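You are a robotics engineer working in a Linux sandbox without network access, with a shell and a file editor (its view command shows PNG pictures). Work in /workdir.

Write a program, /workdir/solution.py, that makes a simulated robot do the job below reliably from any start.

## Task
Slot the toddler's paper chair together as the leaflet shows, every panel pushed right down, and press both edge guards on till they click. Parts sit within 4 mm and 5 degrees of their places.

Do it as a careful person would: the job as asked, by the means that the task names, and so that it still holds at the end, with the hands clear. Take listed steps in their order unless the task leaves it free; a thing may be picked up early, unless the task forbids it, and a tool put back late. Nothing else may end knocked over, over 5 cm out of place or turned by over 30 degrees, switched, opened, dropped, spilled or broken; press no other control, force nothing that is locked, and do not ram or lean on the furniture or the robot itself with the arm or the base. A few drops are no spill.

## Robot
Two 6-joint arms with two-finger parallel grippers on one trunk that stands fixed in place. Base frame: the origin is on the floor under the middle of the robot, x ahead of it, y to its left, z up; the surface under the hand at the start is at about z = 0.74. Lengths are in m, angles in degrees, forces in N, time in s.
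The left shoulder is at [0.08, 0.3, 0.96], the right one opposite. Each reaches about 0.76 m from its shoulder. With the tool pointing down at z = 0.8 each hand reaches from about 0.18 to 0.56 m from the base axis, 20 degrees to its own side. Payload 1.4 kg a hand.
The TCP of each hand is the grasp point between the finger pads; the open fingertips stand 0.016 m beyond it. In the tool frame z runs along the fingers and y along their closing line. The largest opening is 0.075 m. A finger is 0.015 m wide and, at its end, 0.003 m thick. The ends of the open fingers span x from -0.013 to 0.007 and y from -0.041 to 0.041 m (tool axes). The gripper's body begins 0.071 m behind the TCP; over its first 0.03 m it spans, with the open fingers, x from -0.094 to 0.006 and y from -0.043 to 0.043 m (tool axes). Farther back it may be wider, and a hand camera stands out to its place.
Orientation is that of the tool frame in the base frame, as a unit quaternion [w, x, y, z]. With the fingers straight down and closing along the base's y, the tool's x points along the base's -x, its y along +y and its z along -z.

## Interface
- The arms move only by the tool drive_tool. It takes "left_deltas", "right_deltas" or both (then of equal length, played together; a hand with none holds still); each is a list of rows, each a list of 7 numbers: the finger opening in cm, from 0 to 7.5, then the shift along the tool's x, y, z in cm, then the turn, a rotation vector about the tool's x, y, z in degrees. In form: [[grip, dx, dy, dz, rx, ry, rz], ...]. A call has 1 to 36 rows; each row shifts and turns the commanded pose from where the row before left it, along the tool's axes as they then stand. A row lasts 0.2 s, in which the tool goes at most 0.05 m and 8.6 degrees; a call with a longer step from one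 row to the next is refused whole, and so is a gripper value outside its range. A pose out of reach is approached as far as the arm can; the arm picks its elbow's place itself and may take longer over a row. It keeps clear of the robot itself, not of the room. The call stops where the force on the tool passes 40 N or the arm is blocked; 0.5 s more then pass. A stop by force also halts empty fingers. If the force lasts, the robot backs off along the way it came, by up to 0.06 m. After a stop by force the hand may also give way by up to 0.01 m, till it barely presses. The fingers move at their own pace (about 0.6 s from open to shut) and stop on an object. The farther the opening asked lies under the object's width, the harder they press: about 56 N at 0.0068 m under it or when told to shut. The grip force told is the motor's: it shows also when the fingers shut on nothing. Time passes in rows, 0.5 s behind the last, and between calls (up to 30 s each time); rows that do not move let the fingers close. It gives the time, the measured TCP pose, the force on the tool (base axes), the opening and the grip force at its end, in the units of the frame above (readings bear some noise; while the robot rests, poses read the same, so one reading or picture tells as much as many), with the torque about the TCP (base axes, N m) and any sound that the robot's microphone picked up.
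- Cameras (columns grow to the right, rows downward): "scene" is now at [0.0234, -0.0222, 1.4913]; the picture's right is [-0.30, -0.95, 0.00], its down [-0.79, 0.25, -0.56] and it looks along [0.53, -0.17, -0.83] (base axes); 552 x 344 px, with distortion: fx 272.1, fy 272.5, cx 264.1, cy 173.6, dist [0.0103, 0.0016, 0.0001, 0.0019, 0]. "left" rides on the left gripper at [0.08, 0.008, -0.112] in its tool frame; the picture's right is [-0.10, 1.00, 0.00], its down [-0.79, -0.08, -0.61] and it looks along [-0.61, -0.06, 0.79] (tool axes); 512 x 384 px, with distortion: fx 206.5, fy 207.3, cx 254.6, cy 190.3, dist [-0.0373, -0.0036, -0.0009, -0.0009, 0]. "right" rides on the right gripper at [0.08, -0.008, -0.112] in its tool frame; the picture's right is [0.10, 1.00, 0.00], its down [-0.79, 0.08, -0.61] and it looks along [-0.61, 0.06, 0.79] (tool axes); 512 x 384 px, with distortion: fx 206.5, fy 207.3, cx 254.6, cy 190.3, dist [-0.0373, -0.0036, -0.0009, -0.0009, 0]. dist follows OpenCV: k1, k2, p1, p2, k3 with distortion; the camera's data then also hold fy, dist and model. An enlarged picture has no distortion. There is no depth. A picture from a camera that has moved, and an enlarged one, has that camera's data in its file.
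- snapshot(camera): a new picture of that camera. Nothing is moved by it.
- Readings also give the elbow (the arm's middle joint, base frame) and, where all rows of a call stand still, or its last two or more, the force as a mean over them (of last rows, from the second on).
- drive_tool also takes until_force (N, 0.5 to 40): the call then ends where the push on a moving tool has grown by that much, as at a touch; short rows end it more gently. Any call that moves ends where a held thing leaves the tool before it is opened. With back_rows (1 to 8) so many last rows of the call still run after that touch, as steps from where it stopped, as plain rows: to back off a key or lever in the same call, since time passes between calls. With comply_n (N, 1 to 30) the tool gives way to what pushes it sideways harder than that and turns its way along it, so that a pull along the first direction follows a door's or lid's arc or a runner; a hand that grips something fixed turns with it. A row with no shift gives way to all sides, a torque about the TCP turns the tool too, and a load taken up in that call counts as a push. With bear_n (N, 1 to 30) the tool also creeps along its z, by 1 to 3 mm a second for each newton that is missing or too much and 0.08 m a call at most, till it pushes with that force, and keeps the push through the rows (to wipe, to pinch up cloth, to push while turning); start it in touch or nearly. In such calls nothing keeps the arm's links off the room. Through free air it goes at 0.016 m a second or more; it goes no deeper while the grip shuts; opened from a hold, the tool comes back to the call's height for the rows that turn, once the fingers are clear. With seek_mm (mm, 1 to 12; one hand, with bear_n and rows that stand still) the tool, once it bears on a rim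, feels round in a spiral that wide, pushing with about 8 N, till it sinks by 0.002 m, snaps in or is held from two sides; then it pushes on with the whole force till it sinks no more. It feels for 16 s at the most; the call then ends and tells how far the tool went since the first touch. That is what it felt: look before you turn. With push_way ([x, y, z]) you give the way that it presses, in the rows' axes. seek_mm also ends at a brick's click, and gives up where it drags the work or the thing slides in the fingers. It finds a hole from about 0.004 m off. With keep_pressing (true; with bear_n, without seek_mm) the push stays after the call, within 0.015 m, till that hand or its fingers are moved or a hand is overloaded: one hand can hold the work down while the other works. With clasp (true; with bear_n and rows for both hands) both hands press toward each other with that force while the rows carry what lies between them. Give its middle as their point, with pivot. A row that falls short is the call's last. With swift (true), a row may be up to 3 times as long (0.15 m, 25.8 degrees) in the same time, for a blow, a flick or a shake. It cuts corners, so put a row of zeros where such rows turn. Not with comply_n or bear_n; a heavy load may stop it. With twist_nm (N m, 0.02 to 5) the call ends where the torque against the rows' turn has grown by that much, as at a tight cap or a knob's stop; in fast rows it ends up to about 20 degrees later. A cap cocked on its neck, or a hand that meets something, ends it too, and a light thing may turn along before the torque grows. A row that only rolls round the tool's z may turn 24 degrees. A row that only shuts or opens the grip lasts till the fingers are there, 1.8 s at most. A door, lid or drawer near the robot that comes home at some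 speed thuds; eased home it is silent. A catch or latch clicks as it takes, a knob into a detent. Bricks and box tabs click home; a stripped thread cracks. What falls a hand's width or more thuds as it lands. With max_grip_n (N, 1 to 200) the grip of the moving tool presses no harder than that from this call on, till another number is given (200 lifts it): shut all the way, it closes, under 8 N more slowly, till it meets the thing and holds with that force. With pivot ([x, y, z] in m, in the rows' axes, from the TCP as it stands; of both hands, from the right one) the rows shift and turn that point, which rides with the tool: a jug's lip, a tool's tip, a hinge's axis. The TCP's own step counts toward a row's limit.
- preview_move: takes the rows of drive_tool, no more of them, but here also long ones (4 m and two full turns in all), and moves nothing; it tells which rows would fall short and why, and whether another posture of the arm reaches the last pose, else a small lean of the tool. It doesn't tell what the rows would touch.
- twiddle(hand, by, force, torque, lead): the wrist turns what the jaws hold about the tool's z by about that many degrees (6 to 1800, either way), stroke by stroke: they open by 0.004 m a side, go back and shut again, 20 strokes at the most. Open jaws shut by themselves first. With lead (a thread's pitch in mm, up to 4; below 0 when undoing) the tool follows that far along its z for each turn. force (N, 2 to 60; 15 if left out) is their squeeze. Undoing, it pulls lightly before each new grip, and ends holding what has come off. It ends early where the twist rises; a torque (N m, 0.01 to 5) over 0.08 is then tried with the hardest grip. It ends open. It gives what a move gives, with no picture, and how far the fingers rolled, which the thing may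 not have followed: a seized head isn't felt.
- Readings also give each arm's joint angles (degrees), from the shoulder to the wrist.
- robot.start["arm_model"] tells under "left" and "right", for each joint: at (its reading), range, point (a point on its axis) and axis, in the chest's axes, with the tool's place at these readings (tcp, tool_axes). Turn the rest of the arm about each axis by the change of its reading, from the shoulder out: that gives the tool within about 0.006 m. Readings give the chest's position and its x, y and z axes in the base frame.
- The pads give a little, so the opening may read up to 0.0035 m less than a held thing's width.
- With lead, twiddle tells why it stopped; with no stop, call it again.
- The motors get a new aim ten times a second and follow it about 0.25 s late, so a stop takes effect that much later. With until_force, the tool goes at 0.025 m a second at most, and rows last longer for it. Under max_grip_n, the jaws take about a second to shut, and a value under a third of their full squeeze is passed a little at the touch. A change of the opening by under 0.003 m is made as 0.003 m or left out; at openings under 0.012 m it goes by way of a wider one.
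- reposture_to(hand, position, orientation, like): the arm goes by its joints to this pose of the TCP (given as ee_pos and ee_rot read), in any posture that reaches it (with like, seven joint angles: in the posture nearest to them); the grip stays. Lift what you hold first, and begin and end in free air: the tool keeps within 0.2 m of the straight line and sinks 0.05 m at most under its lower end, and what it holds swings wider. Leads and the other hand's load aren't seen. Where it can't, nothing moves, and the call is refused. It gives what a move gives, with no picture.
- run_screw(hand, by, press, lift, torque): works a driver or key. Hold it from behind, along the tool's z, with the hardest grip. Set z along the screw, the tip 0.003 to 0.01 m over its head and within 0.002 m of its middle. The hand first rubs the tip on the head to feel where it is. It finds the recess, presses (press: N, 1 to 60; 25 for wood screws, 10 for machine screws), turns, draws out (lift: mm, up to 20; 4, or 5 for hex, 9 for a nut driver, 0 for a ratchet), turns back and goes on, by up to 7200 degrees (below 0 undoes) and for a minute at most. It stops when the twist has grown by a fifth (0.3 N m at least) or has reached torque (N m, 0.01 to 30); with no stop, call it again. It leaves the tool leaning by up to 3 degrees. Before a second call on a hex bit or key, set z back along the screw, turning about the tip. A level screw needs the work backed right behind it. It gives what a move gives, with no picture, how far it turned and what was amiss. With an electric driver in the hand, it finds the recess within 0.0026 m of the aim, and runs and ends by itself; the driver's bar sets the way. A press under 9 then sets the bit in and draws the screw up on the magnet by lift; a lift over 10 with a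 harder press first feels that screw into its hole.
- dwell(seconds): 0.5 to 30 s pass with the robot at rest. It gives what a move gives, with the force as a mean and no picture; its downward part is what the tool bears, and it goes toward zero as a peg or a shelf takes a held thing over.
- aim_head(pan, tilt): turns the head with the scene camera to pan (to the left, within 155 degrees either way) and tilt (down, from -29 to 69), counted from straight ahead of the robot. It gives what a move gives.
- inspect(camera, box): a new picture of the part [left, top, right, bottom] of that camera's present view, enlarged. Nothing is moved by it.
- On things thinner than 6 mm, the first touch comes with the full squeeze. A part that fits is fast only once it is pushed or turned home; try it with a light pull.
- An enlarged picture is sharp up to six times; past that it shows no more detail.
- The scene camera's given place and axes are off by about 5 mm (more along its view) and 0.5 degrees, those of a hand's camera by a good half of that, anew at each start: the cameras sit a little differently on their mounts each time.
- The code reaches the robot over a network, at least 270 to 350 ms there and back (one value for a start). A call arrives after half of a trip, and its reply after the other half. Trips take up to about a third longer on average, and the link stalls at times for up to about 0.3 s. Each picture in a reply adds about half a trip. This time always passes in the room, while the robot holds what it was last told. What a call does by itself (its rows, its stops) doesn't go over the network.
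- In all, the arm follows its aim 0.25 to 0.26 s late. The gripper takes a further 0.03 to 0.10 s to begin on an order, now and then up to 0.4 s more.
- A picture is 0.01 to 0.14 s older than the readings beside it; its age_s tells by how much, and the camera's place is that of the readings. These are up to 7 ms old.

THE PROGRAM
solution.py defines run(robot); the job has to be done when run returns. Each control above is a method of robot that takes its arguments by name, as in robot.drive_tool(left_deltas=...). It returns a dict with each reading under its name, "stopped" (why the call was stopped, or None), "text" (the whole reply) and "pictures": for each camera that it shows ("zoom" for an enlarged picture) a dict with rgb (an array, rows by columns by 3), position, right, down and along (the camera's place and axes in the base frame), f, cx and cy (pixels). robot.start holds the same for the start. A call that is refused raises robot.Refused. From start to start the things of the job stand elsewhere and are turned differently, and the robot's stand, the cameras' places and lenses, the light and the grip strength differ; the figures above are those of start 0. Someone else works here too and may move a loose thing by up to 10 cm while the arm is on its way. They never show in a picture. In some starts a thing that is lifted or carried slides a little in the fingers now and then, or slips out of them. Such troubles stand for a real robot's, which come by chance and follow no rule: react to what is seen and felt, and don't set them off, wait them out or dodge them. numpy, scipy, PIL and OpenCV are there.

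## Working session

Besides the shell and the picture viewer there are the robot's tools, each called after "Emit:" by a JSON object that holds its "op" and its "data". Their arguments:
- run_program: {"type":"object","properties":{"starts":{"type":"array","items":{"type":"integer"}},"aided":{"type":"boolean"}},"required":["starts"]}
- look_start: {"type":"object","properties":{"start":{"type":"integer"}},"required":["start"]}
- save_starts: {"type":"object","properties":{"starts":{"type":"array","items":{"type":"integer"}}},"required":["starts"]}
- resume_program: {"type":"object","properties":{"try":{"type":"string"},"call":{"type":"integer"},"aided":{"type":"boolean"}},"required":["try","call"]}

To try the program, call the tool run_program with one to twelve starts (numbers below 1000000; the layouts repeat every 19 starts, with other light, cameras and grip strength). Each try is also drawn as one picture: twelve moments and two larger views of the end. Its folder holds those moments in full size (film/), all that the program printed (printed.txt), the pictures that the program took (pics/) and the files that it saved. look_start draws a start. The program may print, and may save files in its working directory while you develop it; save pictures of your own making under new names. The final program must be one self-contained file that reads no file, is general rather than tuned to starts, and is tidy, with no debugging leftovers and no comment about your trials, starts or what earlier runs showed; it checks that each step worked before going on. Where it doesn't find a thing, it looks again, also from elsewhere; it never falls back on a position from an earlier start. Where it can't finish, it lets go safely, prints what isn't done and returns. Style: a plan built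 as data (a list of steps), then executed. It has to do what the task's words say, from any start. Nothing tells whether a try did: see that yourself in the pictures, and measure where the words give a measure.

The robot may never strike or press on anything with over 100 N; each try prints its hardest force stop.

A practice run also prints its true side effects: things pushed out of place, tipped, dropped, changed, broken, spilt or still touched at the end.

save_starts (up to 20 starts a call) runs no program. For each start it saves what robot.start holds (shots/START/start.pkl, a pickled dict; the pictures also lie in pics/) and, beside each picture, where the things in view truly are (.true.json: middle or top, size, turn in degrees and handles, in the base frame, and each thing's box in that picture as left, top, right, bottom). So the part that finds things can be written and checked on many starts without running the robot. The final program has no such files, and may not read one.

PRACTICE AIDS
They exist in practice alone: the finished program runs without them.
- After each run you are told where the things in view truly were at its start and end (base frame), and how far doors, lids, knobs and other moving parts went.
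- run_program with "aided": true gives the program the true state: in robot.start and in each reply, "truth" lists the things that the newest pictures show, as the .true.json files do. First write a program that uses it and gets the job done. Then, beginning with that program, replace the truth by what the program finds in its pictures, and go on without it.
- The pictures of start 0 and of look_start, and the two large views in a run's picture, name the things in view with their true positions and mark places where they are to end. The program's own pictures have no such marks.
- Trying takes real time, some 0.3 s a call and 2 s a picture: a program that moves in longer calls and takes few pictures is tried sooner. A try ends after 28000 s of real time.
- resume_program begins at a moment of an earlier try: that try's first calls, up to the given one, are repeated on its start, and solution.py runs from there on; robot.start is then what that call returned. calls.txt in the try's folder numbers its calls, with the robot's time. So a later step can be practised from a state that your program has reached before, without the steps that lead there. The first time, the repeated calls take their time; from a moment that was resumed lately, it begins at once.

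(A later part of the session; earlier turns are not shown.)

```bash
cd /workdir/dev; cat src/60_cell.py src/45_fallen.py
```

```text
# ---------------------------------------------------------------- what stands where

HEAD_AIMS = (0, 53), (8, 58), (-6, 50)
ON_TABLE = spread([2, 2, 0.3], [0.05, 0.05, 0.4])
IN_HAND = spread([3, 2, 3], [0.6, 2.5, 0.6]), spread([3, 2, 3], [2.2, 2.5, 1])  # thin things, wide things
TABLE = Body("table", Shape([((-300, 1500), (-1500, 1500), (640, 740))]), np.eye(4))
TRUNK = Body("trunk", Shape([((-300, 170), (-450, 450), (640, 862)), ((-300, 10), (-70, 70), (640, 1600)),
                             ((-300, 80), (-110, 110), (1400, 1600))]), np.eye(4))
RACK = [("rear bar", BAR, 0, -119, "brown"), ("front bar", BAR, 0, -85, "brown"),  # panels in the stand's axes
        ("right rib", RIB, 40, -51, "brown"), ("middle rib", RIB, 40, -17, "brown"), ("left rib", RIB, 40, 17, "brown"),
        ("yellow slat", SLAT, 0, 51, "yellow"), ("green slat", SLAT, 0, 85, "green"), ("red slat", SLAT, 0, 119, "red")]
SHAPES = {"channel": CHANNEL, **{name: shape for name, shape, *_ in RACK}}


class Cell:
    """The robot and everything on its table."""

    def __init__(self, robot):
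        self.robot, self.reading = robot, dict(robot.start)
        self.left, self.right = self.hands = Hand(self, "left"), Hand(self, "right")
        self.head_fix, self.wide = np.eye(4), None
        self.frame = Body("frame", FRAME, shift(Z * TABLE_TOP))
        self.stand = Body("stand", STAND, shift(Z * TABLE_TOP), "grey")
        self.things = [self.frame, self.stand, *self.racked()]
        self.beyond, self.lost, self.heard = [], [], ""

    def call(self, control, **arguments):
        try:
            reply = getattr(self.robot, control)(**arguments)
        except self.robot.Refused as refusal:
            raise Trouble(f"{control} was refused: {refusal}") from None
        self.reading.update(reply)
        self.heard += str(reply.get("heard") or "")
        for hand in self.hands:
            if hand.load:
                hand.load.T = hand.where() @ hand.hold
                if hand.tells("opening") < hand.width - 3.5 * MM:
                    part, part.on, hand.load, hand.command = hand.load, None, None, hand.read()
                    raise Trouble(f"the {part.name} slipped out of the {hand.side} hand")
        return reply

    def racked(self):
        """The panels as the stand holds them."""
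        return [Body(name, shape, self.stand.T @ shift([x * MM, y * MM, PLATE * MM - shape.hull[0, 2]]), colour, self.stand)
                for name, shape, x, y, colour in RACK]

    def waiting(self, name):
        """The parts of this name that are not in the chair yet."""
        parts = [body for body in self.things if body.name == name and body.on is not self.frame]
        if not parts:
            raise Trouble(f"the {name} is not found")
        return parts

    def placed(self, name, place):
        """The part of this name that was let go at a place in the chair, if there is one."""
        return next((part for part in self.group(self.frame) if part.name == name
                     and np.linalg.norm((part.T - self.frame.T @ place)[:2, 3]) < 0.02), None)

    def group(self, body):
        return [body] + [part for part in self.things if part.on is body]

    def holder(self):
        return next((hand for hand in self.hands if hand.load), None)

    def other(self, hand):
        return self.right if hand is self.left else self.left

    def fixtures(self, but=None):
        return [TABLE, TRUNK, *self.beyond, *(body for body in self.things if body is not but)]

    def obstacles(self, hand):
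        return self.fixtures(hand.load) + self.other(hand).bodies()

    def make_way(self, hand):
        """Parks the other hand."""
        self.other(hand).park()

    # ------------------------------------------------------------ pictures

    def head_view(self, points=None):
        """The scene camera's picture, enlarged on these points if any are given."""
        if points is None:
            picture = self.call("snapshot", camera="scene")["pictures"]["scene"]
        else:
            picture = self.call("inspect", camera="scene", box=self.wide.box_round(points, 6))["pictures"]["zoom"]
        return View(picture, camera_pose(picture) @ self.head_fix, self.left.bodies() + self.right.bodies())

    def hand_view(self, hand, points=None):
        if points is None:
            picture = self.call("snapshot", camera=hand.side)["pictures"][hand.side]
        else:
            box = hand.camera.box_round(apply(inverse(hand.where()), points), 2.5)
            picture = self.call("inspect", camera=hand.side, box=box)["pictures"]["zoom"]
        covers = hand.bodies()[:1] + self.other(hand).bodies()
        return View(picture, hand.where() @ inverse(hand.read()) @ camera_pose(picture), covers)

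    def observe(self, hand, points, loose=(), detail=None, apart=None):
        """Corrects the places of a hand, its load and the things around from new pictures, and returns these.

        The scene camera is enlarged on points, the hand's on detail. loose pairs parts with how far they may be off;
        apart is a part that is left out of it.
        """
        near = [self.hand_view(hand)] + ([] if detail is None else [self.hand_view(hand, detail)])
        views = near + [self.head_view(points)]
        known = [b for b in self.things if b is not apart]
        standing = [b for b in known if b.on is not hand]
        tool = Body("tool", None, hand.where())
        held = [hand.load] if hand.load else []
        freedoms = [Freedom(self.group(b), b.T, ON_TABLE) for b in standing if not b.on]
        for freedom in freedoms[:2]:
            members = [b for b in freedom.members if b is not apart]
            if agreement(views[-1:], members, self.things)[1] > 100:
                if match(freedom, views[-1:], members, self.things, (0.9, 4), 0.68) < (0.55 if members[1:] else 0.45):
                    raise Unclear(f"the {members[0].name} is not where it was")
        doubt = hand.offsets.doubt(tool.T)
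        freedoms.append(Freedom([tool, *near, *(v.covers[0] for v in near), *held], tool.T, spread(3 + 5 * doubt, 0.9 + 1.4 * doubt)))
        match(freedoms[-1], near, standing, self.things, (1, 1.6, 2.6), 0.66)
        singles = [Freedom([part], part.T, sigma) for part, sigma in loose]
        for single in singles:
            match(single, views, single.members, self.things, (1, 2.5), 0.66)
        for part in held:
            singles.append(Freedom([part], tool.T, IN_HAND[hand.width > 0.02]))
            plain = agreement(views[-1:], held, self.things)[1] > 45
            match(singles[-1], views, held, self.things, (0.4, 1, 2.5) if plain else (0.1, 1, 2.5), 0.8 if plain else 0.5)
        sigmas = refine(freedoms + singles, views, known, self.things, (3, 3, 2, 2, 2, 2))
        share, count = agreement(near, standing, self.things)
        if share > 0.52 and count >= 20:
            hand.offsets.learn(hand.joints(), tool.T, sigmas[len(freedoms) - 1])
        elif count >= 100:
            raise Unclear(f"the {hand.side} hand's camera does not show what it should")
        self.note_holds()
        return views

    def note_holds(self):
        for hand in self.hands:
            if hand.load:
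                hand.hold = inverse(hand.where()) @ hand.load.T

    def measure(self, hand, part, sigma, points, detail, guesses=(np.eye(4),)):
        """Fits a part to the pictures of an idle hand and of the head, from each of some guesses in its own axes.

        Returns the share of its edges that agree.
        """
        views, fits = self.observe(hand, points, (), detail, part), []
        for part.T in part.T @ np.array(guesses):
            share = match(Freedom([part], part.T, sigma), views, [part], self.things, (0.3, 1, 1.8), 0.8)
            if part.shape is SLAT:
                slide(views[-1], part, self.things)
                share = match(Freedom([part], part.T, sigma), views, [part], self.things, (0.3,), 0.8)
            fits.append((share, part.T))
        print("   guesses", np.round([share for share, _ in fits], 2))
        share, part.T = max(fits, key=lambda fit: fit[0])
        self.note_holds()
        print("   measured", round(share, 2), ["%.2f/%d" % agreement([v], [part], self.things) for v in views])
        return share

    # ------------------------------------------------------------ finding things

    def find(self, body, xs, ys, yaws):
        """Finds the frame or the stand, with all that is slotted into it. Returns the view that shows it."""
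        group = self.group(body)

        def candidates():
            if self.beyond:
                yield body.T, 0.68
            yield from ((T, 0.55) for T in itertools.islice(sweep(self.wide, group, xs, ys, yaws * DEG), 4))

        for T, enough in candidates():
            freedom = Freedom(group, body.T, ON_TABLE)
            freedom.move_to(T)
            view = self.head_view(np.vstack([member.corners() for member in group]))
            before, fine = view.T, Freedom(group, body.T, spread([6, 6, 0.1], [0.01, 0.01, 1.5]))
            search(fine, [view], group)
            refine([fine, Freedom([view], view.T, self.head_spread())], [view], group)
            if agreement([view], group, self.things if self.beyond else group)[0] > enough:
                view.T = before
                return view
            Freedom(group, body.T, ON_TABLE).move_to(freedom.home)
        if self.beyond and group == [self.stand]:
            return self.head_view(body.corners())
        raise Unclear(f"the {body.name} is not found")

    def head_spread(self):
        return spread([4, 4, 7], 0.4) * (0.1 if self.beyond else 1)

    def find_furniture(self):
        """Finds frame and stand, and levels the scene camera by them."""
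        views = [self.find(self.frame, np.arange(0.28, 0.7, 0.008), np.arange(-0.28, 0.3, 0.008), np.arange(-42, 43, 3))]
        views.append(self.find(self.stand, np.arange(0.26, 0.7, 0.01), self.frame.T[1, 3] + np.arange(0.22, 0.5, 0.006),
                               np.arange(-27, 28, 3)))
        before = views[0].T
        freedoms = [Freedom(self.group(b), b.T, spread([8, 8, 0.1], [0.01, 0.01, 1.5])) for b in (self.frame, self.stand)]
        freedoms.append(Freedom(views, before, self.head_spread()))
        refine(freedoms, views, self.group(self.frame) + self.group(self.stand), reaches=(7, 6, 5, 4, 3, 2, 2, 2))
        self.head_fix = self.head_fix @ inverse(before) @ views[0].T
        self.wide.T = self.wide.T @ inverse(before) @ views[0].T

    def missing(self, name):
        return (len(CHANNEL_X) if name == "channel" else 1) - sum(body.name == name for body in self.things)

    def find_channels(self):
        """Finds the channels that still lie to the right of the frame."""
        probe = Body("channel", CHANNEL, shift(Z * (TABLE_TOP + PLATE * MM - CHANNEL.hull[0, 2])))
        top = np.array(list(itertools.product(np.linspace(-135, 135, 10), (-15, 0, 15), [26.5]))) * MM
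        self.wide.blank("brown", self.things, probe.corners()[:, 2].max())
        places = sweep(self.wide, [probe], np.arange(0.24, 0.7, 0.008), np.arange(-0.75, self.frame.T[1, 3] - 0.1, 0.005),
                       np.arange(-45, 46, 3) * DEG, self.things[:], top)
        found = []
        for T in itertools.islice((T for T in places if overlap(Body("channel", CHANNEL, T), found) < 0.3), 10):
            channel = Body("channel", CHANNEL, T)
            view = self.head_view(channel.corners())
            freedom = Freedom([channel], T @ shift(Z * CHANNEL.hull[1, 2]), spread([6, 5, 2], [5, 0.4, 2]))
            search(freedom, [view], [channel], self.things, 900)
            refine([freedom], [view], [channel], self.things)
            print("   channel", channel.T[:3, 3].round(3), "%.2f/%d" % agreement([view], [channel], self.things), "%.2f/%d" % agreement([view], [channel], self.things, True))
            if overlap(channel, found) < 0.05 and agreement([view], [channel], self.things)[0] > 0.6:
                found.append(channel)
                self.things.append(channel)
            if not self.missing("channel"):
                break

    def look_from_aside(self, part):
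        """Pictures of a part that is not among the known things yet, by the nearer hand and the head."""
        spot = apply(inverse(self.frame.T), part.T[:3, 3])
        hand = self.left if spot[1] > -0.03 else self.right
        self.things.append(part)
        try:
            post_watcher(self, hand, spot, self.things, 0.8)
            return self.observe(hand, part.corners(), apart=part)
        except Trouble:
            return [self.head_view(part.corners())]
        finally:
            self.things.remove(part)
            hand.park()

    def find_fallen(self, part, scatter):
        """Looks round where a part was lost, and then closely at the likeliest place."""
        places = [self.frame.T @ step.place for step in PLAN if step.part == part.name]
        slots = places + [body.T for body in self.racked() if body.name == part.name]
        views = [self.head_view(cube_round(np.r_[part.T[:2, 3], 0.8], np.array([0.13 + scatter, 0.13 + scatter, 0.04])))]
        gain, probe = best_fit(part, slots + fallen_poses(part, views, self.things, scatter), views, self.things)
        print("   glimpsed", part.name, round(gain), probe and probe.T[:3, 3].round(3))
        if gain > 4:
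            views = self.look_from_aside(probe)
            gain, probe = best_fit(part, [probe.T, *slots, *fallen_poses(probe, views, self.things, 0.025, 30000)], views, self.things)
        if gain > 4:
            gain, probe = best_fit(part, [probe.T @ pose(X * roll * DEG) for roll in (0, 90, 180, 270)], views, self.things)
        if gain > 8:
            print("   fallen", part.name, round(gain), "%.2f/%d" % agreement(views, [probe], self.things), probe.T[:3, 3].round(3), round(heading(probe.T) / DEG), probe.T[2, :3].round(2))
            near = [0.008, 0.008, 0.02 if part.shape is SLAT else 0.01]
            if probe.T[2, 2] > 0.95 and any((abs(twist(T, probe.T)[:3]) < near).all() for T in places):
                probe.on = self.frame
            self.things.append(probe)

    def survey(self):
        """With both arms parked: finds everything that is not in a hand, with the head turned otherwise if need be."""
        self.lost += [body for body in self.things if not body.on and body.name in SHAPES]
        for aim, scatter in zip(HEAD_AIMS, (0.07, 0.11, 0.2)):
            self.call("aim_head", pan=aim[0], tilt=aim[1])
            self.wide = self.head_view()
            self.things = [b for b in self.things if b.on or b in (self.frame, self.stand)]
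            try:
                self.find_furniture()
            except Unclear:
                if aim == HEAD_AIMS[-1]:
                    raise
                continue
            if self.missing("channel"):
                self.find_channels()
            for part in self.lost:
                if self.missing(part.name) and overlap(part, [b for b in self.things if b.name == part.name]) < 0.5:
                    self.find_fallen(part, scatter)
            if not any(map(self.missing, SHAPES)):
                self.lost = []
                break
        self.beyond = self.beyond or self.unknown_ground()

    def unknown_ground(self):
        """Boxes that keep the arms from whatever else stands behind the channels or left of the stand."""
        back = max(channel.corners()[:, 0].max() for channel in self.waiting("channel")) / MM + 30
        side, left = (f(b.corners()[:, 1]) / MM for f, b in ((np.min, self.frame), (np.max, self.stand)))
        return [Body("beyond", Shape([box]), np.eye(4)) for box in (((back, 1200), (-900, side - 30), (740, 1010)),
                                                                  ((100, 1200), (left + 50, 1200), (740, 870)))]

    def open_view(self):
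        """Raises both hands and swings them out of the scene camera's way."""
        rows = {}
        for hand in self.hands:
            raised = hand.arm.solve(shift(Z * 0.12) @ hand.command)[0][0]
            rows[hand.side + "_deltas"] = hand.rows(hand.paced([hand.aim(), raised, PARKED]))
        length = max(map(len, rows.values()))
        self.call("drive_tool", **{k: r + [[r[-1][0], 0, 0, 0, 0, 0, 0]] * (length - len(r)) for k, r in rows.items()})


# ---------------------------------------------------------------- where a fallen part may lie

TABLE_TOP = 0.74
GRID, GRID_SIZE = 0.003, (320, 600)
FALLEN_SPREAD = spread(3, [5, 1.2, 1.2])


def on_grid(points):
    return (points[..., :2] + [0, 0.9]) / GRID


def height_under(heights, points):
    columns, rows = np.moveaxis(np.int32(on_grid(points) + 0.5), -1, 0)
    return heights.take(rows * GRID_SIZE[0] + columns, mode="clip")


def box_corners(bodies):
    return [apply(body.T, list(itertools.product(*box.T))) for body in bodies for box in body.shape.boxes]


def paint(layer, pixels, value):
    cv2.fillConvexPoly(layer, cv2.convexHull(np.int32(pixels + 0.5)), value)


def relief(bodies):
    """How high the bodies stand, on a grid over the table."""
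    heights = np.full(GRID_SIZE[::-1], TABLE_TOP, np.float32)
    for box in sorted(box_corners(bodies), key=lambda box: box[:, 2].max()):
        paint(heights, on_grid(box), box[:, 2].max())
    return heights


@functools.cache
def rim_of(shape):
    """Points close together along the outer edges of a part, 3 mm within it."""
    lines = [np.linspace(-half, half, int(half / 0.004) + 1) for half in shape.hull[1] - 3 * MM]
    return np.array([p for p in itertools.product(*lines) if sum(v in line[[0, -1]] for v, line in zip(p, lines)) > 1])


def lowered(shape, heights, guesses):
    """The poses at which a part comes down on a relief, for rows of x, y, yaw, pitch and roll."""
    poses = np.tile(np.eye(4), (len(guesses), 1, 1))
    poses[:, :3, :3], poses[:, :2, 3] = Rotation.from_euler("ZYX", guesses[:, 2:]).as_matrix(), guesses[:, :2]
    rim = carried(poses, rim_of(shape))
    poses[:, 2, 3] = (height_under(heights, rim) - rim[..., 2]).max(1) + 3 * MM
    return poses


def direction(ways):
    return np.int32(np.arctan2(ways[..., 1], ways[..., 0]) * DIRECTIONS / np.pi + DIRECTIONS + 0.5) % DIRECTIONS


class Clues:
    """What a view shows of a part's colour, and of edges, that the known bodies do not explain."""

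    def __init__(self, view, part, bodies, heights):
        self.view, self.shape, self.blurred = view, part.shape, {}
        expected, free = np.zeros(view.size[::-1], np.float32), np.pad(np.ones(view.size[::-1] - 2, np.float32), 1)
        for box in box_corners([body for body in bodies if body.colour == part.colour]):
            paint(expected, view.project(box), 1)
        for box in box_corners(view.covers):
            if (apply(inverse(view.T), box)[:, 2] > 0).all():
                paint(free, view.project(box), 0)
        shown = view.colour_map(part.colour)
        self.colours = (shown * (1 - cv2.dilate(expected, None)) - 0.7 * (1 - shown)) * free
        self.edges = view.edge_maps(0) * free
        for body in bodies:
            index = seen_edges(view, body, bodies)
            ends = [view.project(apply(body.T, (body.shape.middle + s * body.shape.half)[index])) for s in (-1.2, 1.2)]
            for a, b, layer in zip(*np.int32(np.array(ends) + 0.5).tolist(), direction(ends[1] - ends[0])):
                for k in range(layer - 2, layer + 3):
                    cv2.line(self.edges[k % DIRECTIONS], a, b, 0, 2)
        eye, self.shade = view.T[:3, 3], heights  # below the shade a point is hidden
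        for share in np.arange(0.2, 0.99, 0.005):
            toward_eye = np.c_[share * np.eye(2), (1 - share) * on_grid(eye)]
            nearer = cv2.warpAffine(heights, toward_eye, GRID_SIZE, flags=cv2.WARP_INVERSE_MAP)
            self.shade = np.maximum(self.shade, eye[2] + (nearer - eye[2]) / share)

    def merits(self, poses, blur, pick):
        """How well the part suits the clues at these poses, judged by some of its pieces of edge."""
        view, shape = self.view, self.shape
        if blur not in self.blurred:
            self.blurred[blur] = np.array([cv2.GaussianBlur(layer, (0, 0), blur) * blur ** 0.7 for layer in self.edges])
        inside, middles = carried(poses, shape.inside[:len(pick) // 2]), carried(poses, shape.middle[pick])
        shown = [points[..., 2] > height_under(self.shade, points) - 4 * MM for points in (inside, middles)]
        eyes = np.einsum("nji,nj->ni", poses[:, :3, :3], view.T[:3, 3] - poses[:, :3, 3])
        facing = ((eyes @ shape.faces[pick].reshape(-1, 3).T).reshape(len(poses), -1, 2) > 0).any(2)
        pixels = view.project(middles)
        ways = view.project(carried(poses, (shape.middle + shape.half)[pick])) - pixels
        lengths = (np.linalg.norm(ways, axis=2) * np.linalg.norm(eyes, axis=1, keepdims=True) / (view.f * 0.004)).clip(0, 1)
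        columns, rows = np.moveaxis(np.int32(pixels + 0.5).clip(0, view.size - 1), -1, 0)
        edges = (self.blurred[blur][direction(ways), rows, columns] - 0.05) * lengths * facing * shown[1]
        areas = abs(unit(eyes)) @ unit(1 / shape.hull[1])
        return 2 * edges.mean(1) + areas * (view.at(self.colours, inside) * shown[0]).mean(1)


def fallen_poses(part, views, bodies, scatter, count=60000):
    """Distinct poses round where a part was lost that rest on something and suit the pictures, the best first."""
    random, shape, heights = np.random.default_rng(0), part.shape, relief(bodies)
    clues = [Clues(view, part, bodies, heights) for view in views]
    tips = np.array([[0, 0, 0, 0, 0], [0, 0, 0, 4, 0], [0, 0, 0, -4, 0], [0, 0, 0, 0, 15], [0, 0, 0, 0, -15]]) * DEG
    guesses = random.normal(size=(count, 5)) * [scatter, scatter, 8 * scatter, 0.45, 9] + [*part.T[:2, 3], heading(part.T), 0, 0]
    guesses[::2, 3], guesses[::3, 4] = 0, random.integers(4, size=count // 3) * np.pi / 2
    for blur, keep, children in ((4, 3000, 6), (3, 1000, 12), (2, 400, 20), (1.5, 200, 30), (1, 200, 0)):
        pick, values = random.permutation(len(shape.middle))[:40 if blur > 2 else 120], []
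        for some in np.array_split(guesses, len(guesses) // 2000):
            poses = lowered(shape, heights, some)
            values += list(np.mean([clue.merits(poses, blur, pick) for clue in clues], axis=0))
        best = np.argsort(values)[-6 * keep:]
        levels = np.array([lowered(shape, heights, guesses[best] + tip)[:, 2, 3] for tip in tips])
        best = best[np.argsort(30 * (levels[0] - levels.min(0) - 2 * MM).clip(0, 0.008) - np.take(values, best))]
        kinds = np.round(guesses[best] / [0.08, 0.02, 0.2, 0.3, 0.6])
        parents = guesses[best[np.sort(np.unique(kinds, axis=0, return_index=True)[1])[:keep]]]
        steps = random.normal(size=(children, len(parents), 5)) * (random.random((children, len(parents), 5)) < 0.6)
        guesses = np.vstack([parents, *(parents + steps * blur * [0.003, 0.002, 0.012, 0.02, 0.05])])
    found = []
    for T in lowered(shape, heights, guesses):
        if all(abs(apply(T, shape.corners) - apply(other, shape.corners)).max() > 0.02 for other in found):
            found.append(T)
    return found[:12]


def best_fit(part, poses, views, bodies):
    """The part at the pose near one of these where it explains the most edges, and how many more than without it."""
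    def explained(things):
        share, count = agreement(views, things, things)
        return (share - 0.6) * count

    fits, plain = [], explained(bodies)
    for T in poses:
        probe = Body(part.name, part.shape, T, part.colour)
        share = match(Freedom([probe], T, FALLEN_SPREAD), views, [probe], bodies, (1,), 1)
        inside = apply(probe.T, probe.shape.inside)
        painted = np.concatenate([view.colour_at(part.colour, inside)[~hidden(inside, view.T[:3, 3], bodies + view.covers)] for view in views])
        if share > 0.5 and painted.sum() > 0.4 * len(painted) and overlap(probe, [b for b in bodies if b.shape is part.shape]) < 0.3:
            fits.append((explained(bodies + [probe]) - plain, probe))
    return max(fits, key=lambda fit: fit[0], default=(0, None))
```

```bash
cd /workdir/dev; cat src/65_grips.py
```

```text
# ---------------------------------------------------------------- grips

HALF_TURN = pose(Z * np.pi)
RACKED_SPREAD = spread([3, 1, 0.5], [1.5, 0.3, 0.4])
LOOSE_SPREAD = spread([4, 3, 1.5], [3, 0.4, 1.5])
Grip = collections.namedtuple("Grip", "T back width opening force cost")  # T and the way back are in the part's axes


class Kind:
    """How a kind of part is taken from above and slotted in (mm, N)."""

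    def __init__(self, side, width, opening, depth, spots, catches=(), release=-1, force=200):
        self.side, self.spots, self.force = side, spots, force
        self.width, self.opening, self.depth, self.release = (v * MM for v in (width, opening, depth, release))
        self.catches = np.array(catches) * MM


KINDS = {BAR: Kind("left", 6, 26, 14, (-90, -76, -44, -30, -16, 16, 30, 44, 76, 90), (90, 45)),
         RIB: Kind("left", 6, 26, 14, (-75, -25, 25, 75), (70, 35)),
         SLAT: Kind("left", 6, 26, 14, range(-120, 121, 15)),
         CHANNEL: Kind("right", 48, 63, -3, range(-120, 121, 15), (47, 22), 15, 30)}
PINCHES = {  # other ways to hold a part: closing line, width, opening, and the x, y and z of spots between the fingers
    BAR: [(X, 52, 56, [30], [0], (22, 38)), (X, 22, 26, [135], [0], (-38, -15)), (Y, 6, 20, (30, 90, 139), [0], (40, -40))],
    RIB: [(X, 34, 46, [25], [0], (18, 28)), (X, 34, 38, [75], [0], [28]), (X, 29, 33, [93.5], [0], [-28]),
          (Z, 70, 75, (25, 58), [0], [0]), (Y, 6, 20, (25, 62, 103), [0], (30, -30))],
    SLAT: [(Z, 52, 66, (0, 30, 60, 90, 137), [0], [0]), (Y, 6, 20, (20, 60, 100, 139), [0], (21, -21))],
    CHANNEL: [(Z, 53, 67, (30, 90, 137), (-14, 14), [0]), (Y, 48, 63, (30, 90, 137), [0], (-14, 14))]}
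EDGE_FORCE = 30


def raised(T, height):
    return shift(Z * height) @ T


def backed(T, distance):
    return T @ shift(-Z * distance)


def lean_of(part):
    return np.arctan2(part.T[2, 1], part.T[2, 2])


def righted(part, height):
    """In a part's axes: its pose if it were stood up straight about its middle line at some height."""
    return pose(-X * lean_of(part), Z * height) @ shift(-Z * height)


def tool_poses(T, grips, distance=0.0):
    """The tool's poses for these grips on a part at pose T, drawn back by a distance."""
    poses = np.array([grip.T for grip in grips])
    poses[:, :3, 3] += distance * np.array([grip.back for grip in grips])
    return T @ poses


def fitting(shape, grips):
    """Those grips at which the gripper's body and camera are clear of the part."""
    balls = hand_balls(0)
    balls = balls[balls[:, 2] < -0.07]
    balls[-1, 3] += 0.015
    gaps = clearance(carried(tool_poses(np.eye(4), grips), balls), balls[:, 3], [Body("part", shape, np.eye(4))])
    return list(itertools.compress(grips, gaps > 4 * MM))


@functools.cache
def top_grips(shape):
    """Grips on a part's faces from above."""
    kind = KINDS[shape]
    return fitting(shape, [Grip(top_grip([spot * MM, 0, shape.hull[1, 2] - kind.depth], tilt * DEG, spin * DEG), Z,
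                                kind.width, kind.opening, kind.force, abs(spot) / 40 + abs(tilt) / 25)
                           for spot, tilt, spin in itertools.product(kind.spots, range(-35, 61, 5), (0, 180))])


@functools.cache
def spare_grips(shape):
    """Grips from all round for a part that has fallen over: across its edges, on a tab, or on the very rim."""
    grips = []
    for line, width, opening, xs, *spots in PINCHES[shape]:
        square = pose(np.c_[np.cross(line, np.roll(line, 1)), line, np.roll(line, 1)])
        for *spot, flip, turn, askew, out in itertools.product(
                {*xs, *(-x for x in xs)}, *spots, (0, 180), range(0, 360, 15), (0, -20, 20) if width < 20 else [0], (7, 13)):
            T = shift(np.array(spot) * MM) @ square @ pose(Y * turn * DEG) @ pose(X * askew * DEG) @ pose(Z * flip * DEG)
            cost = abs(spot[0]) / 40 + 5 * abs(T[0, 2]) + out / 3 + 20 / (opening - width) + abs(askew) / 5
            grips.append(Grip(backed(T, out * MM), -T[:3, 2], width * MM, opening * MM, EDGE_FORCE, cost))
    return fitting(shape, grips)


# ---------------------------------------------------------------- taking a part

def get_bearings(cell, hand, over):
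    """Before a hand's first job: looks down on things from high above, to learn how far its readings are off."""
    if not hand.offsets.seen:
        cell.make_way(hand)
        x, y = min(over.T[0, 3], 0.48), over.T[1, 3]
        options = np.array(list(itertools.product((0, 0.04, 0.08, 0.12), (0, 0.04), (0, 10, 20, 30))))
        poses = np.array([top_grip([x - back, y, 0.96 + up], tilt * DEG) for back, up, tilt in options])
        q, room = hand.offsets.reading(poses)
        ease = np.minimum(room, hand.room(q, cell.obstacles(hand), hand_balls(0.075)) / MM - 30)
        hand.travel(poses[(ease.clip(None, 5) - options @ [20, 20, 0.08]).argmax()])
        cell.observe(hand, over.corners())


def look(cell, hand, points, loose=(), detail=None):
    """Looks with a hand's own camera and the head's, and makes sure that the parts in question are there."""
    views = cell.observe(hand, points, loose, detail)
    for part in [part for part, _ in loose] + ([hand.load] if hand.load else []):
        share, count = agreement(views, [part], cell.things)
        ends, end_count = agreement(views, [part], cell.things, ends_only=True)
        slid = part.shape is CHANNEL and not part.on and end_count >= 8 and ends < 0.5
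        if share < (0.4 if part is hand.load else 0.5) or count < 8 or slid:
            part.on = part.on if part.on in cell.hands else None
            raise Unclear(f"the {part.name} is not where it was")


def close_in(hand, goal, look_anew, within=3 * MM):
    """Looks and corrects till the tool truly stands at the pose that goal() gives."""
    lever = max(0.04, hand.load.shape.hull[1, 0]) if hand.load else 0.14
    for _ in range(4):
        look_anew()
        off = np.linalg.norm(twist(hand.where(), goal()) * [1, 1, 1, lever, lever, lever])
        if off > within:
            hand.straight(goal())
        hand.settle(goal(), within / 3)
        if off < 2 * within:
            return
    raise Trouble(f"the {hand.side} hand does not come to rest in its place")


def reach_for(hand, part, T):
    """Takes the open fingers round a part, or back again if they do not get there freely."""
    start = hand.where()
    way = (T - start)[:3, 3]
    if hand.straight(T, until_force=12) or (T - hand.where())[:3, 3] @ unit(way) > 0.009:
        hand.straight(start)
        raise Trouble(f"the {hand.side} hand met something on its way to the {part.name}")
    hand.settle(T, 1.5 * MM)


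def close_on(hand, part, grip):
    """Shuts the fingers on a part, and returns its pose in the tool. They centre it, and square it if it is thin."""
    hold, hand.last_grip = inverse(hand.where()) @ part.T, grip
    if abs(hand.grip(0, max_grip_n=grip.force) - grip.width + MM) > 3.6 * MM:
        hand.grip(grip.opening)
        raise Trouble(f"the {hand.side} hand did not close on the {part.name}")
    if grip.width < 0.02:
        across = hold[:3, abs(hold[1, :3]).argmax()]
        hold = pose(np.cross(across, Y * np.sign(across[1]))) @ hold
    return shift(-Y * apply(hold, grip.T[:3, 3])[1]) @ hold


def approach(cell, hand, part, grip):
    """Brings a hand by sight to its grip on a part."""
    if part.on:
        play = RACKED_SPREAD if part.on is cell.stand else spread(2, 0.8)
    else:
        play = ON_TABLE if part is cell.frame else LOOSE_SPREAD
    within = np.clip((grip.opening - grip.width) / 3, 2 * MM, 5 * MM)

    def before(distance):
        return tool_poses(part.T, [grip], distance)[0]

    def look_anew():
        look(cell, hand, part.corners(), [(part, play)])

    hand.travel(before(0.056 + 0.025 * hand.offsets.doubt(before(0))), grip.opening)
    close_in(hand, lambda: before(0.046), look_anew, within)
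    reach_for(hand, part, before(0))
    if not part.on:
        look_anew()
        hand.settle(before(0), within)


def grasp(cell, hand, part, grip):
    approach(cell, hand, part, grip)
    return close_on(hand, part, grip)


def pick_up(cell, hand, part, grip):
    hand.take(part, grasp(cell, hand, part, grip))
    hand.straight(raised(hand.where(), 0.1), 0.15)
    cell.observe(hand, part.corners())


def let_go(hand, on, by=0.012):
    part = hand.load
    hand.load, part.on = None, on
    hand.grip(min(0.075, hand.tells("opening") + by))


# ---------------------------------------------------------------- passing a part from hand to hand

def fingertip_gaps(cell, part, grips):
    """For grips of one opening: how near (mm) the open fingertips come to anything on their way."""
    balls = hand_balls(grips[0].opening)
    tips = balls[balls[:, 2] > -0.03]
    return np.min([clearance(carried(tool_poses(part.T, grips, distance), tips), tips[:, 3], cell.fixtures(), 0.004)
                   for distance in (0, 0.005, 0.012, 0.025)], axis=0) / MM


def takeable(cell, hand, part, grips):
    """Those grips with which a hand can pick a part up; the tighter they are, the more they cost."""
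    obstacles, result = cell.fixtures(part), []
    for opening, group in itertools.groupby(grips, lambda grip: grip.opening):
        some = list(group)
        poses = tool_poses(part.T, some)
        ease = hand.ease((poses, opening, obstacles), (tool_poses(part.T, some, 0.065), opening, obstacles),
                         (raised(poses, 0.1), opening, []))
        result += [grip._replace(cost=grip.cost + 2 * max(0, 9 - e) + 2 * (4 - gap))
                   for grip, e, gap in zip(some, ease, fingertip_gaps(cell, part, some)) if e > 3 and gap > -0.7]
    return result


def prop_up(cell, hand, panel):
    """Pushes the foot of a panel toward the neighbour that it leans on, so that its top rises clear of that."""
    lean, (foot, top) = lean_of(panel), panel.shape.hull[:, 2]
    plumb, side = righted(panel, foot), np.sign(lean)
    pushes = takeable(cell, hand, panel, [
        Grip(plumb @ top_grip([spot * MM, side * 0.011, foot + 0.012], tilt * DEG, spin), plumb[:3, 2], 0, 0, 0, abs(spot) / 10)
        for spot, tilt, spin in itertools.product(range(-60, 61, 15), range(-30, 41, 10), (0, np.pi))])
    if pushes:
        approach(cell, hand, panel, min(pushes, key=lambda push: push.cost))
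        stroke = 0.006 + (top - foot - 0.016) * (np.tan(abs(lean)) - 0.3)
        hand.straight(shift(-side * stroke * (panel.T @ plumb)[:3, 1]) @ hand.where(), 0.03)
        hand.straight(raised(hand.where(), 0.07))


def grip_pairs(firsts, seconds):
    """Pairs of grips that two hands can have on one part, the cheapest first, each with the gap between the hands."""
    balls, pairs = hand_balls(seconds[0].opening), []
    takers = np.hstack([carried(tool_poses(np.eye(4), seconds, distance), balls) for distance in (0, 0.06)])
    for first in firsts:
        giver = [Body("hand", shape, tool_poses(np.eye(4), [first], distance)[0])
                 for shape in (hand_shape(first.opening), CAMERA_BOOM) for distance in (0, 0.045)]
        gaps = clearance(takers, np.tile(balls[:, 3], 2), giver)
        pairs += [(first, second, gap) for second, gap in zip(seconds, gaps) if gap > 0.012]
    return sorted(pairs, key=lambda pair: pair[0].cost + pair[1].cost + max(0, 33 - pair[2] / MM) / 2)


def plan_hand_over(cell, giver, part, seconds):
    """The giver's grip on a part, one of the second grips for the other hand, and the part's pose in the air."""
    taker, obstacles = cell.other(giver), cell.fixtures(part)
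    if giver.load:
        firsts = [giver.last_grip._replace(T=inverse(giver.hold))]
    else:
        firsts = takeable(cell, giver, part, top_grips(part.shape) + ([] if part.on else spare_grips(part.shape)))
    pairs = grip_pairs(firsts, seconds)[:300] if seconds else []
    level = np.array([pose(Z * yaw * DEG, at) for *at, yaw in itertools.product(
        np.arange(0.3, 0.55, 0.04), np.arange(-0.12, 0.2, 0.06), (0.97, 1.0, 1.06, 1.12), range(0, 360, 15))])
    for roll in (0, 45, -45, 90, -90):
        places, rooms = level @ pose(X * roll * DEG), {}
        places = places[clearance(carried(places, part.shape.corners), np.zeros(8), obstacles) > 0.03]
        far = np.linalg.norm(places[:, :3, 3] - apply(cell.frame.T, [-0.06, 0, 0.28]), axis=1)
        for first, second, gap in pairs:
            for hand, grip in ((giver, first), (taker, second)):
                if id(grip) not in rooms:
                    rooms[id(grip)] = np.minimum(*(hand.arm.solve(tool_poses(places, [grip], d))[1] for d in (0, 0.06)))
            room = np.minimum(rooms[id(first)], rooms[id(second)]).clip(None, 15)
            for place in places[np.argsort(15 * far - room - 99 * (room > 9))[:min(12, (room > 9).sum())]]:
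                giving, q = (place @ first.T)[None], taker.offsets.reading(tool_poses(place, [second]))[0]
                if (clearance(carried(place[None], part.shape.balls), part.shape.balls[:, 3], obstacles)[0] > 0.025
                        and giver.ease((giving, first.opening, obstacles))[0] > 8
                        and taker.ease(*((tool_poses(place, [second], d), second.opening, obstacles) for d in (0, 0.06)))[0] > 8
                        and taker.room(q, giver.bodies_at(*giving), hand_balls(second.opening))[0] > min(0.025, gap - 0.008)):
                    print("   meeting", roll, round(heading(place) / DEG), place[:3, 3].round(2), "first", (first.T[:3, 3] / MM).round(), first.T[:3, 2].round(2), round(first.cost, 1), "second", (second.T[:3, 3] / MM).round(), second.T[:3, 2].round(2), round(gap / MM))
                    return first, second, place
    raise Trouble(f"no way is found to pass the {part.name} from hand to hand")


def hand_over(cell, giver, part, seconds):
    """Picks a part up with one hand and passes it to the other, which takes it with one of these grips."""
    taker = cell.other(giver)
    get_bearings(cell, taker, cell.frame)
    get_bearings(cell, giver, part.on or part)
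    cell.make_way(giver)
    try:
        first, second, meeting = plan_hand_over(cell, giver, part, seconds)
    except Trouble:
        if not part.on and part.shape is not CHANNEL and 20 * DEG < abs(lean_of(part)) < 50 * DEG:
            prop_up(cell, giver, part)
        raise
    if not giver.load:
        pick_up(cell, giver, part, first)
    giver.travel(meeting @ inverse(giver.hold))
    cell.observe(giver, part.corners())
    hold = grasp(cell, taker, part, second)
    let_go(giver, None, first.opening - first.width + MM)
    taker.take(part, hold)
    giver.straight(shift(part.T[:3, :3] @ first.back * 0.045) @ giver.where())
```

```bash
cd /workdir/dev; cat src/70_panels.py src/75_slats.py
```

```text
# ---------------------------------------------------------------- slotting parts in from above

ALONG, ACROSS = 0, 1
SEATED_SPREAD = spread([1.2, 0.8, 5], [1.0, 1.5, 0.3])


def slotting_ease(cell, hand, part, place, grips):
    """For the two ways round in which a part fits its place, and for each grip: how easily a hand gets it there."""
    kind, obstacles = KINDS[part.shape], cell.fixtures(part)
    return np.array([hand.ease((raised(poses, kind.release), kind.width + 0.012, obstacles),
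                               (raised(poses, kind.catches[0] + 0.025), kind.width, obstacles))
                     for poses in (tool_poses(cell.frame.T @ way, grips) for way in (place, place @ HALF_TURN))])


def plan_top_grip(cell, part, place):
    """The best grip for taking a part and slotting it in, and its ease."""
    kind, grips = KINDS[part.shape], top_grips(part.shape)
    hand, plumb = getattr(cell, kind.side), righted(part, part.shape.hull[1, 2])
    if 3 * DEG < abs(lean_of(part)) < 20 * DEG:
        grips = grips + [grip._replace(T=plumb @ grip.T, back=part.T[2, :3], cost=grip.cost + 3) for grip in grips]
    poses = tool_poses(part.T, grips)
    ease = hand.ease((poses, kind.opening, cell.fixtures(part)), (raised(poses, 0.1), kind.opening, []))
    if not part.on and part.shape is not CHANNEL:
        ease[fingertip_gaps(cell, part, grips) < 1] = -99
    grips, ease = list(itertools.compress(grips, ease > -3)), ease[ease > -3]
    if not grips:
        return -99, None
    ease = np.minimum(ease, slotting_ease(cell, hand, part, place, grips).max(0))
    k = np.where(ease > 4, ease - 0.7 * np.array([grip.cost for grip in grips]), ease - 4).argmax()
    return ease[k], grips[k]


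def post_watcher(cell, hand, spot, busy=(), steep=0.45):
    """Takes an idle hand to where its camera looks across the chair at a spot in it, clear of the busy bodies."""
    if np.array_equal(hand.watching, spot):
        return
    random, count, target = np.random.default_rng(0), 5000, apply(cell.frame.T, spot)
    aside = random.uniform((-0.15, 0.13, 0.02), (0.03, 0.42, 0.22 + steep - 0.45), (count, 3)) * [1, hand.arm.sign, 1]
    eyes, distances = apply(cell.frame.T, spot + aside), np.linalg.norm(aside, axis=1)
    sights = unit(target - eyes)
    rays = unit(hand.camera.rays(random.uniform((0.22, 0.15), (0.78, 0.3), (count, 2)) * hand.camera.size))
    turns = (Rotation.from_rotvec(sights * random.uniform(-np.pi, np.pi, (count, 1)))
             * Rotation.from_rotvec(unit(np.cross(rays, sights)) * np.arccos((rays * sights).sum(1, keepdims=True))))
    poses = np.tile(np.eye(4), (count, 1, 1))
    poses[:, :3, :3], poses[:, :3, 3] = turns.as_matrix(), eyes - turns.apply(hand.camera.T[:3, 3])
    q, room = hand.offsets.reading(poses)
    costs = (7 * abs(aside[:, 0]) / distances + 8 * distances + 7 * steep * abs(aside[:, 2] / distances - steep)
             + 0.5 * np.linalg.norm(q - hand.joints(), axis=1) + 100 * (room < 6))
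    best = np.argsort(costs)[:min(300, (room >= 6).sum())]
    if len(best):
        best = best[hand.room(q[best], [*cell.obstacles(hand), *busy], hand_balls(hand.opening)) > 0.035][:20]
    if not len(best):
        raise Trouble(f"the {hand.side} hand finds no place to watch from")
    posts = apply(cell.frame.T, [(spot[0], y, spot[2]) for y in (-0.14, -0.1, 0.1, 0.14)])
    beside = apply(cell.frame.T, spot + np.outer((-0.017, 0.017), X))
    landmarks = apply(cell.frame.T, FRAME.middle[FRAME.middle[:, 2] > SEAT * MM])
    for k in best:
        own = hand.bodies(q[k])
        shown = hand.camera.holds(hand.camera.project(apply(inverse(poses[k]), landmarks)))
        costs[k] += (8 * hidden(beside, eyes[k], [*busy]).mean() + 2 * hidden(posts, cell.wide.T[:3, 3], own).sum()
                     - 3 * (shown & ~hidden(landmarks, eyes[k], [own[0], *busy])).mean())
    k = best[costs[best].argmin()]
    print("   watch", hand.side, (aside[k] / MM).round(), (q[k] / DEG).round(), round(costs[k], 1), len(best))
    hand.travel(q[k])
    hand.watching = spot


def holding(cell, hand, place, height=0.0):
    """The tool pose at which a hand holds its load so high above a place in the chair."""
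    return raised(cell.frame.T @ place @ inverse(hand.hold), height)


def lower_in(cell, hand, place, catches, release, look_anew, within=3 * MM):
    """Lowers the held part into its slots in stages, to release above its place.

    catches are the heights at which it can come down on a rim, each with the axis along which it is then likely off.
    There it is lifted a little, looked at and tried beside that spot.
    """
    part, beside, top = hand.load, np.zeros(3), catches[0][0]

    def above(height):
        return holding(cell, hand, place @ shift(beside), height)

    def lower(height):
        hand.straight(above(height), onward=True)
        print("   lowered", round(height / MM), (twist(cell.frame.T @ place, part.T) * [1e3, 1e3, 1e3, 57, 57, 57]).round(1))
        return twist(cell.frame.T @ place @ shift(beside), part.T)[:3]

    def passes(catch):
        goal = max(catch - 0.014, release)
        if hand.where()[2, 3] > above(catch + 0.009)[2, 3] and np.linalg.norm(lower(catch + 0.006)[:2]) > within / 2.5:
            lower(catch + 0.003)
        return any(lower(goal)[2] < max(goal + 0.004, catch - 0.007) for _ in range(2))

    hand.travel(shift(-cell.frame.T[:3, 0] * 0.01) @ above(top + 0.03 + 0.015 * hand.offsets.doubt(above(top))))
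    close_in(hand, lambda: above(top + 0.014), look_anew, within)
    if part.shape is CHANNEL:  # the fingertips come down on its neighbours
        release = max(release, CHANNEL.hull[1, 2] - apply(inverse(hand.hold), FINGER_OUTLINE)[:, 2].min() + MM)
    for catch, axis in catches:
        nudges = iter((0, 1, -1, 2, -2))
        while not passes(catch):
            hand.straight(above(catch + 0.014))
            nudge = next(nudges, None)
            if nudge is None:
                hand.straight(above(top + 0.02))
                raise Trouble(f"the {part.name} does not go into its slots")
            look_anew()
            beside[axis] = nudge * within
            hand.settle(above(catch + 0.014), within / 3)
    if catches[-1][0] - 0.014 > release + MM:
        lower(release)


def height_off(cell, part, place):
    """How far a part stands above or below its place, at its middle or halfway to an end."""
    points = part.shape.corners * [0.5, 0, 0]
    return abs(apply(part.T, points) - apply(cell.frame.T @ place, points))[:, 2].max()


def look_at_seat(cell, hand, part, place):
    """Finds a part that was let go at a place. Returns the share of its edges that agree."""
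    views = cell.observe(hand, around(cell, part))
    return match(Freedom([part], part.T, SEATED_SPREAD), views, [part], cell.things, (0.3, 1, 3), 0.8)


def press_down(cell, part, place):
    """Presses with closed fingers on the top of a part, toward its higher end. Returns the hand that did it."""
    options = list(itertools.product((0, 25, 75, 100), (-20, -10, 0, 10, 20, 30, 65, 75, 85), (90, -90)))
    top, end = part.shape.hull[1, 2], np.sign(part.T[2, 0]) or 1
    best_spot = 100 if abs(part.T[2, 0]) > DEG else 0
    touches = np.array([top_grip([end * spot * MM, 0, top], tilt * DEG, spin * DEG)
                        @ shift([0.002, 0, -0.015] if tilt < 45 else [-0.005, 0, -0.007]) for spot, tilt, spin in options])
    poses, costs = part.T @ touches, np.array([abs(tilt) / 30 + abs(spot - best_spot) / 40 for spot, tilt, _ in options])
    ease = np.array([hand.ease((raised(poses, 0.04), 0, []), (poses, 0, cell.fixtures(part))) for hand in cell.hands])
    h, k = np.unravel_index((ease - costs * (ease > 4) - 8 * (ease <= 4)).argmax(), ease.shape)
    if ease[h, k] < 0:
        raise Trouble(f"the top of the {part.name} cannot be reached")
    hand, touch = cell.hands[h], inverse(cell.frame.T) @ poses[k]
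    cell.make_way(hand)
    hand.travel(raised(poses[k], 0.04), 0)
    close_in(hand, lambda: raised(cell.frame.T @ touch, 0.02), lambda: look(cell, hand, around(cell, part)))
    for height in (0.008, -0.006):
        hand.straight(raised(cell.frame.T @ touch, height), onward=True)
    hand.push(-8 * Z)
    hand.withdraw(Z * 0.045)
    return hand


def see_home(cell, hand, part, place, find=look_at_seat, mend=press_down):
    """Makes sure that a part is right down in its slots."""
    for _ in range(4):
        part.T = cell.frame.T @ place
        share = find(cell, hand, part, place)
        print("   seated", round(share, 2), (twist(cell.frame.T @ place, part.T) * [1e3, 1e3, 1e3, 57, 57, 57]).round(1))
        if share < 0.5:
            part.on = None
            raise Unclear(f"the {part.name} is not seen in its place")
        if height_off(cell, part, place) < 3.2 * MM:
            return
        hand = mend(cell, part, place)
    raise Trouble(f"the {part.name} does not go right down")


def fetch(cell, name, place):
    """Gets the handiest part of this name into a hand, by its top. One that has fallen over goes by both hands."""
    hand = cell.holder() or getattr(cell, KINDS[SHAPES[name]].side)
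    part = hand.load
    if not part:
        parts = cell.waiting(name)
        cell.make_way(hand)
        get_bearings(cell, hand, parts[0].on or parts[len(parts) // 2])
        (ease, grip), part = max(((plan_top_grip(cell, part, place), part) for part in parts),
                                 key=lambda option: min(option[0][0], 6) + 100 * option[1].T[1, 3])
        if ease >= (0 if part.on or part.shape is CHANNEL and abs(lean_of(part)) < 30 * DEG else 4):
            print("   grip", round(ease), round(grip.T[0, 3] / MM), round(np.arcsin(grip.T[0, 2]) / DEG), round(np.arcsin(grip.T[1, 2]) / DEG))
            pick_up(cell, hand, part, grip)
    if not hand.load or hand.last_grip.back[2] < 0.9:
        grips = top_grips(part.shape)
        ease = slotting_ease(cell, cell.other(hand), part, place, grips).max(0)
        hand_over(cell, hand, part, [grip._replace(cost=grip.cost + 12 - e) for grip, e in zip(grips, ease) if e > 2])
        hand.park()


def slot_in(cell, name, place):
    """Lowers a cross bar, rib or channel into its slots."""
    kind = KINDS[SHAPES[name]]
    hand = getattr(cell, kind.side)
    if not cell.placed(name, place):
        fetch(cell, name, place)
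        hand = cell.holder()
        part, grip = hand.load, hand.last_grip._replace(T=inverse(hand.hold))
        way = (place, place @ HALF_TURN)[slotting_ease(cell, hand, part, place, [grip]).argmax()]
        lower_in(cell, hand, way, list(zip(kind.catches, (ACROSS, ALONG))), kind.release,
                 lambda: look(cell, hand, around(cell, part)))
        let_go(hand, cell.frame)
        part.T = cell.frame.T @ place
        hand.straight(raised(hand.where(), 0.055))
    see_home(cell, hand, cell.placed(name, place), place)


def around(cell, part):
    """Points that the scene camera should take in to show a part and the chair under it."""
    seat = list(itertools.product((-0.148, 0.148), (-0.125, 0.125), [SEAT * MM - 0.04]))
    return np.vstack([part.corners(), apply(cell.frame.T, seat)])


def cube_round(point, reach=0.03):
    return point + reach * np.array(list(itertools.product((-1, 1), repeat=3)))


def in_chair(x, y, z, turn=0):
    return pose(Z * turn * DEG, np.array([x, y, z]) * MM)


# ---------------------------------------------------------------- back slats

SLAT_WIDTH = 0.052
SLAT_NOTCH = 0.016
SLAT_RELEASE = 0.019
HELD_SLAT_SPREAD = spread(4, [1, 1, 1])
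SEATED_SLAT_SPREAD = spread([2.5, 0.5, 3], [0.7, 0.8, 0.15])
SLAT_SEATS = [np.eye(4), *(shift([s * 0.005, 0, SLAT_NOTCH]) for s in (-1, 1)),  # home, beside its notches, one end up
              *(pose(Y * s * SLAT_NOTCH / 0.24, Z * SLAT_NOTCH / 2) for s in (-1, 1))]


def slat_stroke(place):
    """How far above its place a slat is clear of its slots."""
    step_top = max(box[1, 2] for box in FRAME.boxes if abs(box[1, 0] - place[0, 3] + 4 * MM) < MM)
    return step_top + SLAT_WIDTH / 2 - place[2, 3]


def plan_edge_grips(cell, slat, place, pitch=5):
    """How easily the right hand gets a slat to its place, and its best grips for that, across the long edges.

    The fingers point only a little down, or the slat may topple between them.
    """
    grips = []
    for spot, swing in itertools.product(range(-30, 31, 15), range(-30, 31, 10)):
        T = backed(pose(Z * swing * DEG, X * spot * MM) @ pose(-X * (90 + pitch) * DEG) @ HALF_TURN, 0.004)
        grips.append(Grip(T, -T[:3, 2], SLAT_WIDTH, 0.075, EDGE_FORCE, abs(spot) / 15 + abs(swing) / 8))
    poses, obstacles = tool_poses(cell.frame.T @ place, grips), cell.fixtures(slat)
    lowest = raised(poses, SLAT_RELEASE + 0.006)  # the lower finger may come close to what is under it
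    ease = cell.right.ease((lowest, SLAT_WIDTH + 0.006, obstacles),
                           (backed(lowest, 0.03), SLAT_WIDTH + 0.006, obstacles),
                           (raised(poses, slat_stroke(place) + 0.025), SLAT_WIDTH, obstacles))
    costs = np.array([grip.cost for grip in grips]) + 2 * (12 - ease)
    order = np.argsort(costs)
    return ease[order[0]], [grips[k]._replace(cost=costs[k]) for k in order[:8] if costs[k] < costs.min() + 5]


def slot_mouth(place):
    """The middle of the upper end of a slat's left slot."""
    return np.array([place[0, 3], SIDE_Y * MM, place[2, 3] + slat_stroke(place) - SLAT_WIDTH / 2])


def watch_slat(cell, slat, place, sigma, guesses):
    """Measures a slat from beyond its left end. Returns the share of its edges that agree."""
    mouth = apply(cell.frame.T, slot_mouth(place))
    detail = np.vstack([slat.corners(), cube_round(mouth)])
    return cell.measure(cell.left, slat, sigma, around(cell, slat), detail, guesses)


def find_seated_slat(cell, _, slat, place):
    if cell.left.watching is None:
        cell.make_way(cell.left)
    post_watcher(cell, cell.left, slot_mouth(place))
    return watch_slat(cell, slat, place, SEATED_SLAT_SPREAD, SLAT_SEATS)


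def watch_held_slat(cell, slat, place):
    if watch_slat(cell, slat, place, HELD_SLAT_SPREAD, SLAT_SEATS[:1]) < 0.55:
        raise Unclear(f"the {slat.name} is not seen over its slots")


def draw_out(hand):
    """Draws the lower finger from under a slat. It sinks meanwhile, so that it cannot bind and drag the chair along."""
    T = hand.where()
    back = -unit(T[:3, 2] * [1, 1, 0])
    hand.straight(shift(0.016 * back - 0.004 * Z) @ T, 0.03, onward=True)
    print("   drawn", ((hand.where() - T)[:3, 3] / MM).round(1), round(-np.arcsin(T[2, 2]) / DEG))
    hand.straight(shift(0.012 * back) @ backed(hand.where(), 0.03), 0.05, onward=True)


def release_slat(cell, slat, place):
    """Shifts a slat in its slots till it stands over its notches, and lets it drop into them."""
    hand = cell.right
    for _ in range(3):
        watch_held_slat(cell, slat, place)
        off = twist(cell.frame.T @ place, slat.T)
        print("   over notches", (off * [1e3, 1e3, 1e3, 57, 57, 57]).round(1))
        if abs(off[0]) < 1.5 * MM:
            break
        hand.settle(shift(-off[0] * slat.T[:3, 0] + max(0, SLAT_RELEASE - off[2]) * Z) @ hand.where())
    let_go(hand, cell.frame, 0.004)
    slat.T = cell.frame.T @ place
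    hand.opening += 0.003
    draw_out(hand)


def lower_slat(cell, slat, place):
    """Lowers a slat by its edges till the slots guide it, while the left hand watches."""
    hand, stroke = cell.right, slat_stroke(place)
    busy = hand.bodies_at(holding(cell, hand, place, stroke + 0.04), holding(cell, hand, place))
    post_watcher(cell, cell.left, slot_mouth(place), busy)
    lower_in(cell, hand, place, [(stroke, ALONG), (stroke - SLAT_NOTCH, ACROSS)], SLAT_RELEASE,
             lambda: watch_held_slat(cell, slat, place))
    release_slat(cell, slat, place)


def mend_slat(cell, slat, place):
    """Presses a slat down; one that sits beside its notches is taken by the edges again and moved over them."""
    off, hand, balls = twist(cell.frame.T @ place, slat.T), cell.right, hand_balls(cell.right.opening)
    if clearance(carried(hand.where()[None], balls), balls[:, 3], [slat])[0] < 0.01:
        draw_out(hand)
        return hand
    if off[2] < SLAT_NOTCH - 0.004:
        return press_down(cell, slat, place)
    grip = plan_edge_grips(cell, slat, place, pitch=15)[1][0]
    hand.take(slat, grasp(cell, hand, slat, grip._replace(opening=SLAT_WIDTH + 0.012)))
    hand.settle(raised(hand.where(), 0.004))
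    release_slat(cell, slat, place)
    return hand


def slot_slat(cell, name, place):
    """Brings a back slat to its slots by way of both hands."""
    if not cell.placed(name, place):
        slat = cell.waiting(name)[0]
        if not cell.right.load:
            ease, grips = plan_edge_grips(cell, slat, place)
            print("   edge grip", round(ease, 1))
            if ease < 0:
                raise Trouble(f"the place of the {name} cannot be reached")
            if slat.on is not cell.stand:
                grips += [grip._replace(T=HALF_TURN @ grip.T, back=HALF_TURN[:3, :3] @ grip.back) for grip in grips]
            hand_over(cell, cell.left, slat, grips)
        if cell.right.hold[2, 1] < 0:
            cell.right.take(slat, cell.right.hold @ HALF_TURN)
        lower_slat(cell, slat, place)
    see_home(cell, cell.left, cell.placed(name, place), place, find_seated_slat, mend_slat)
```

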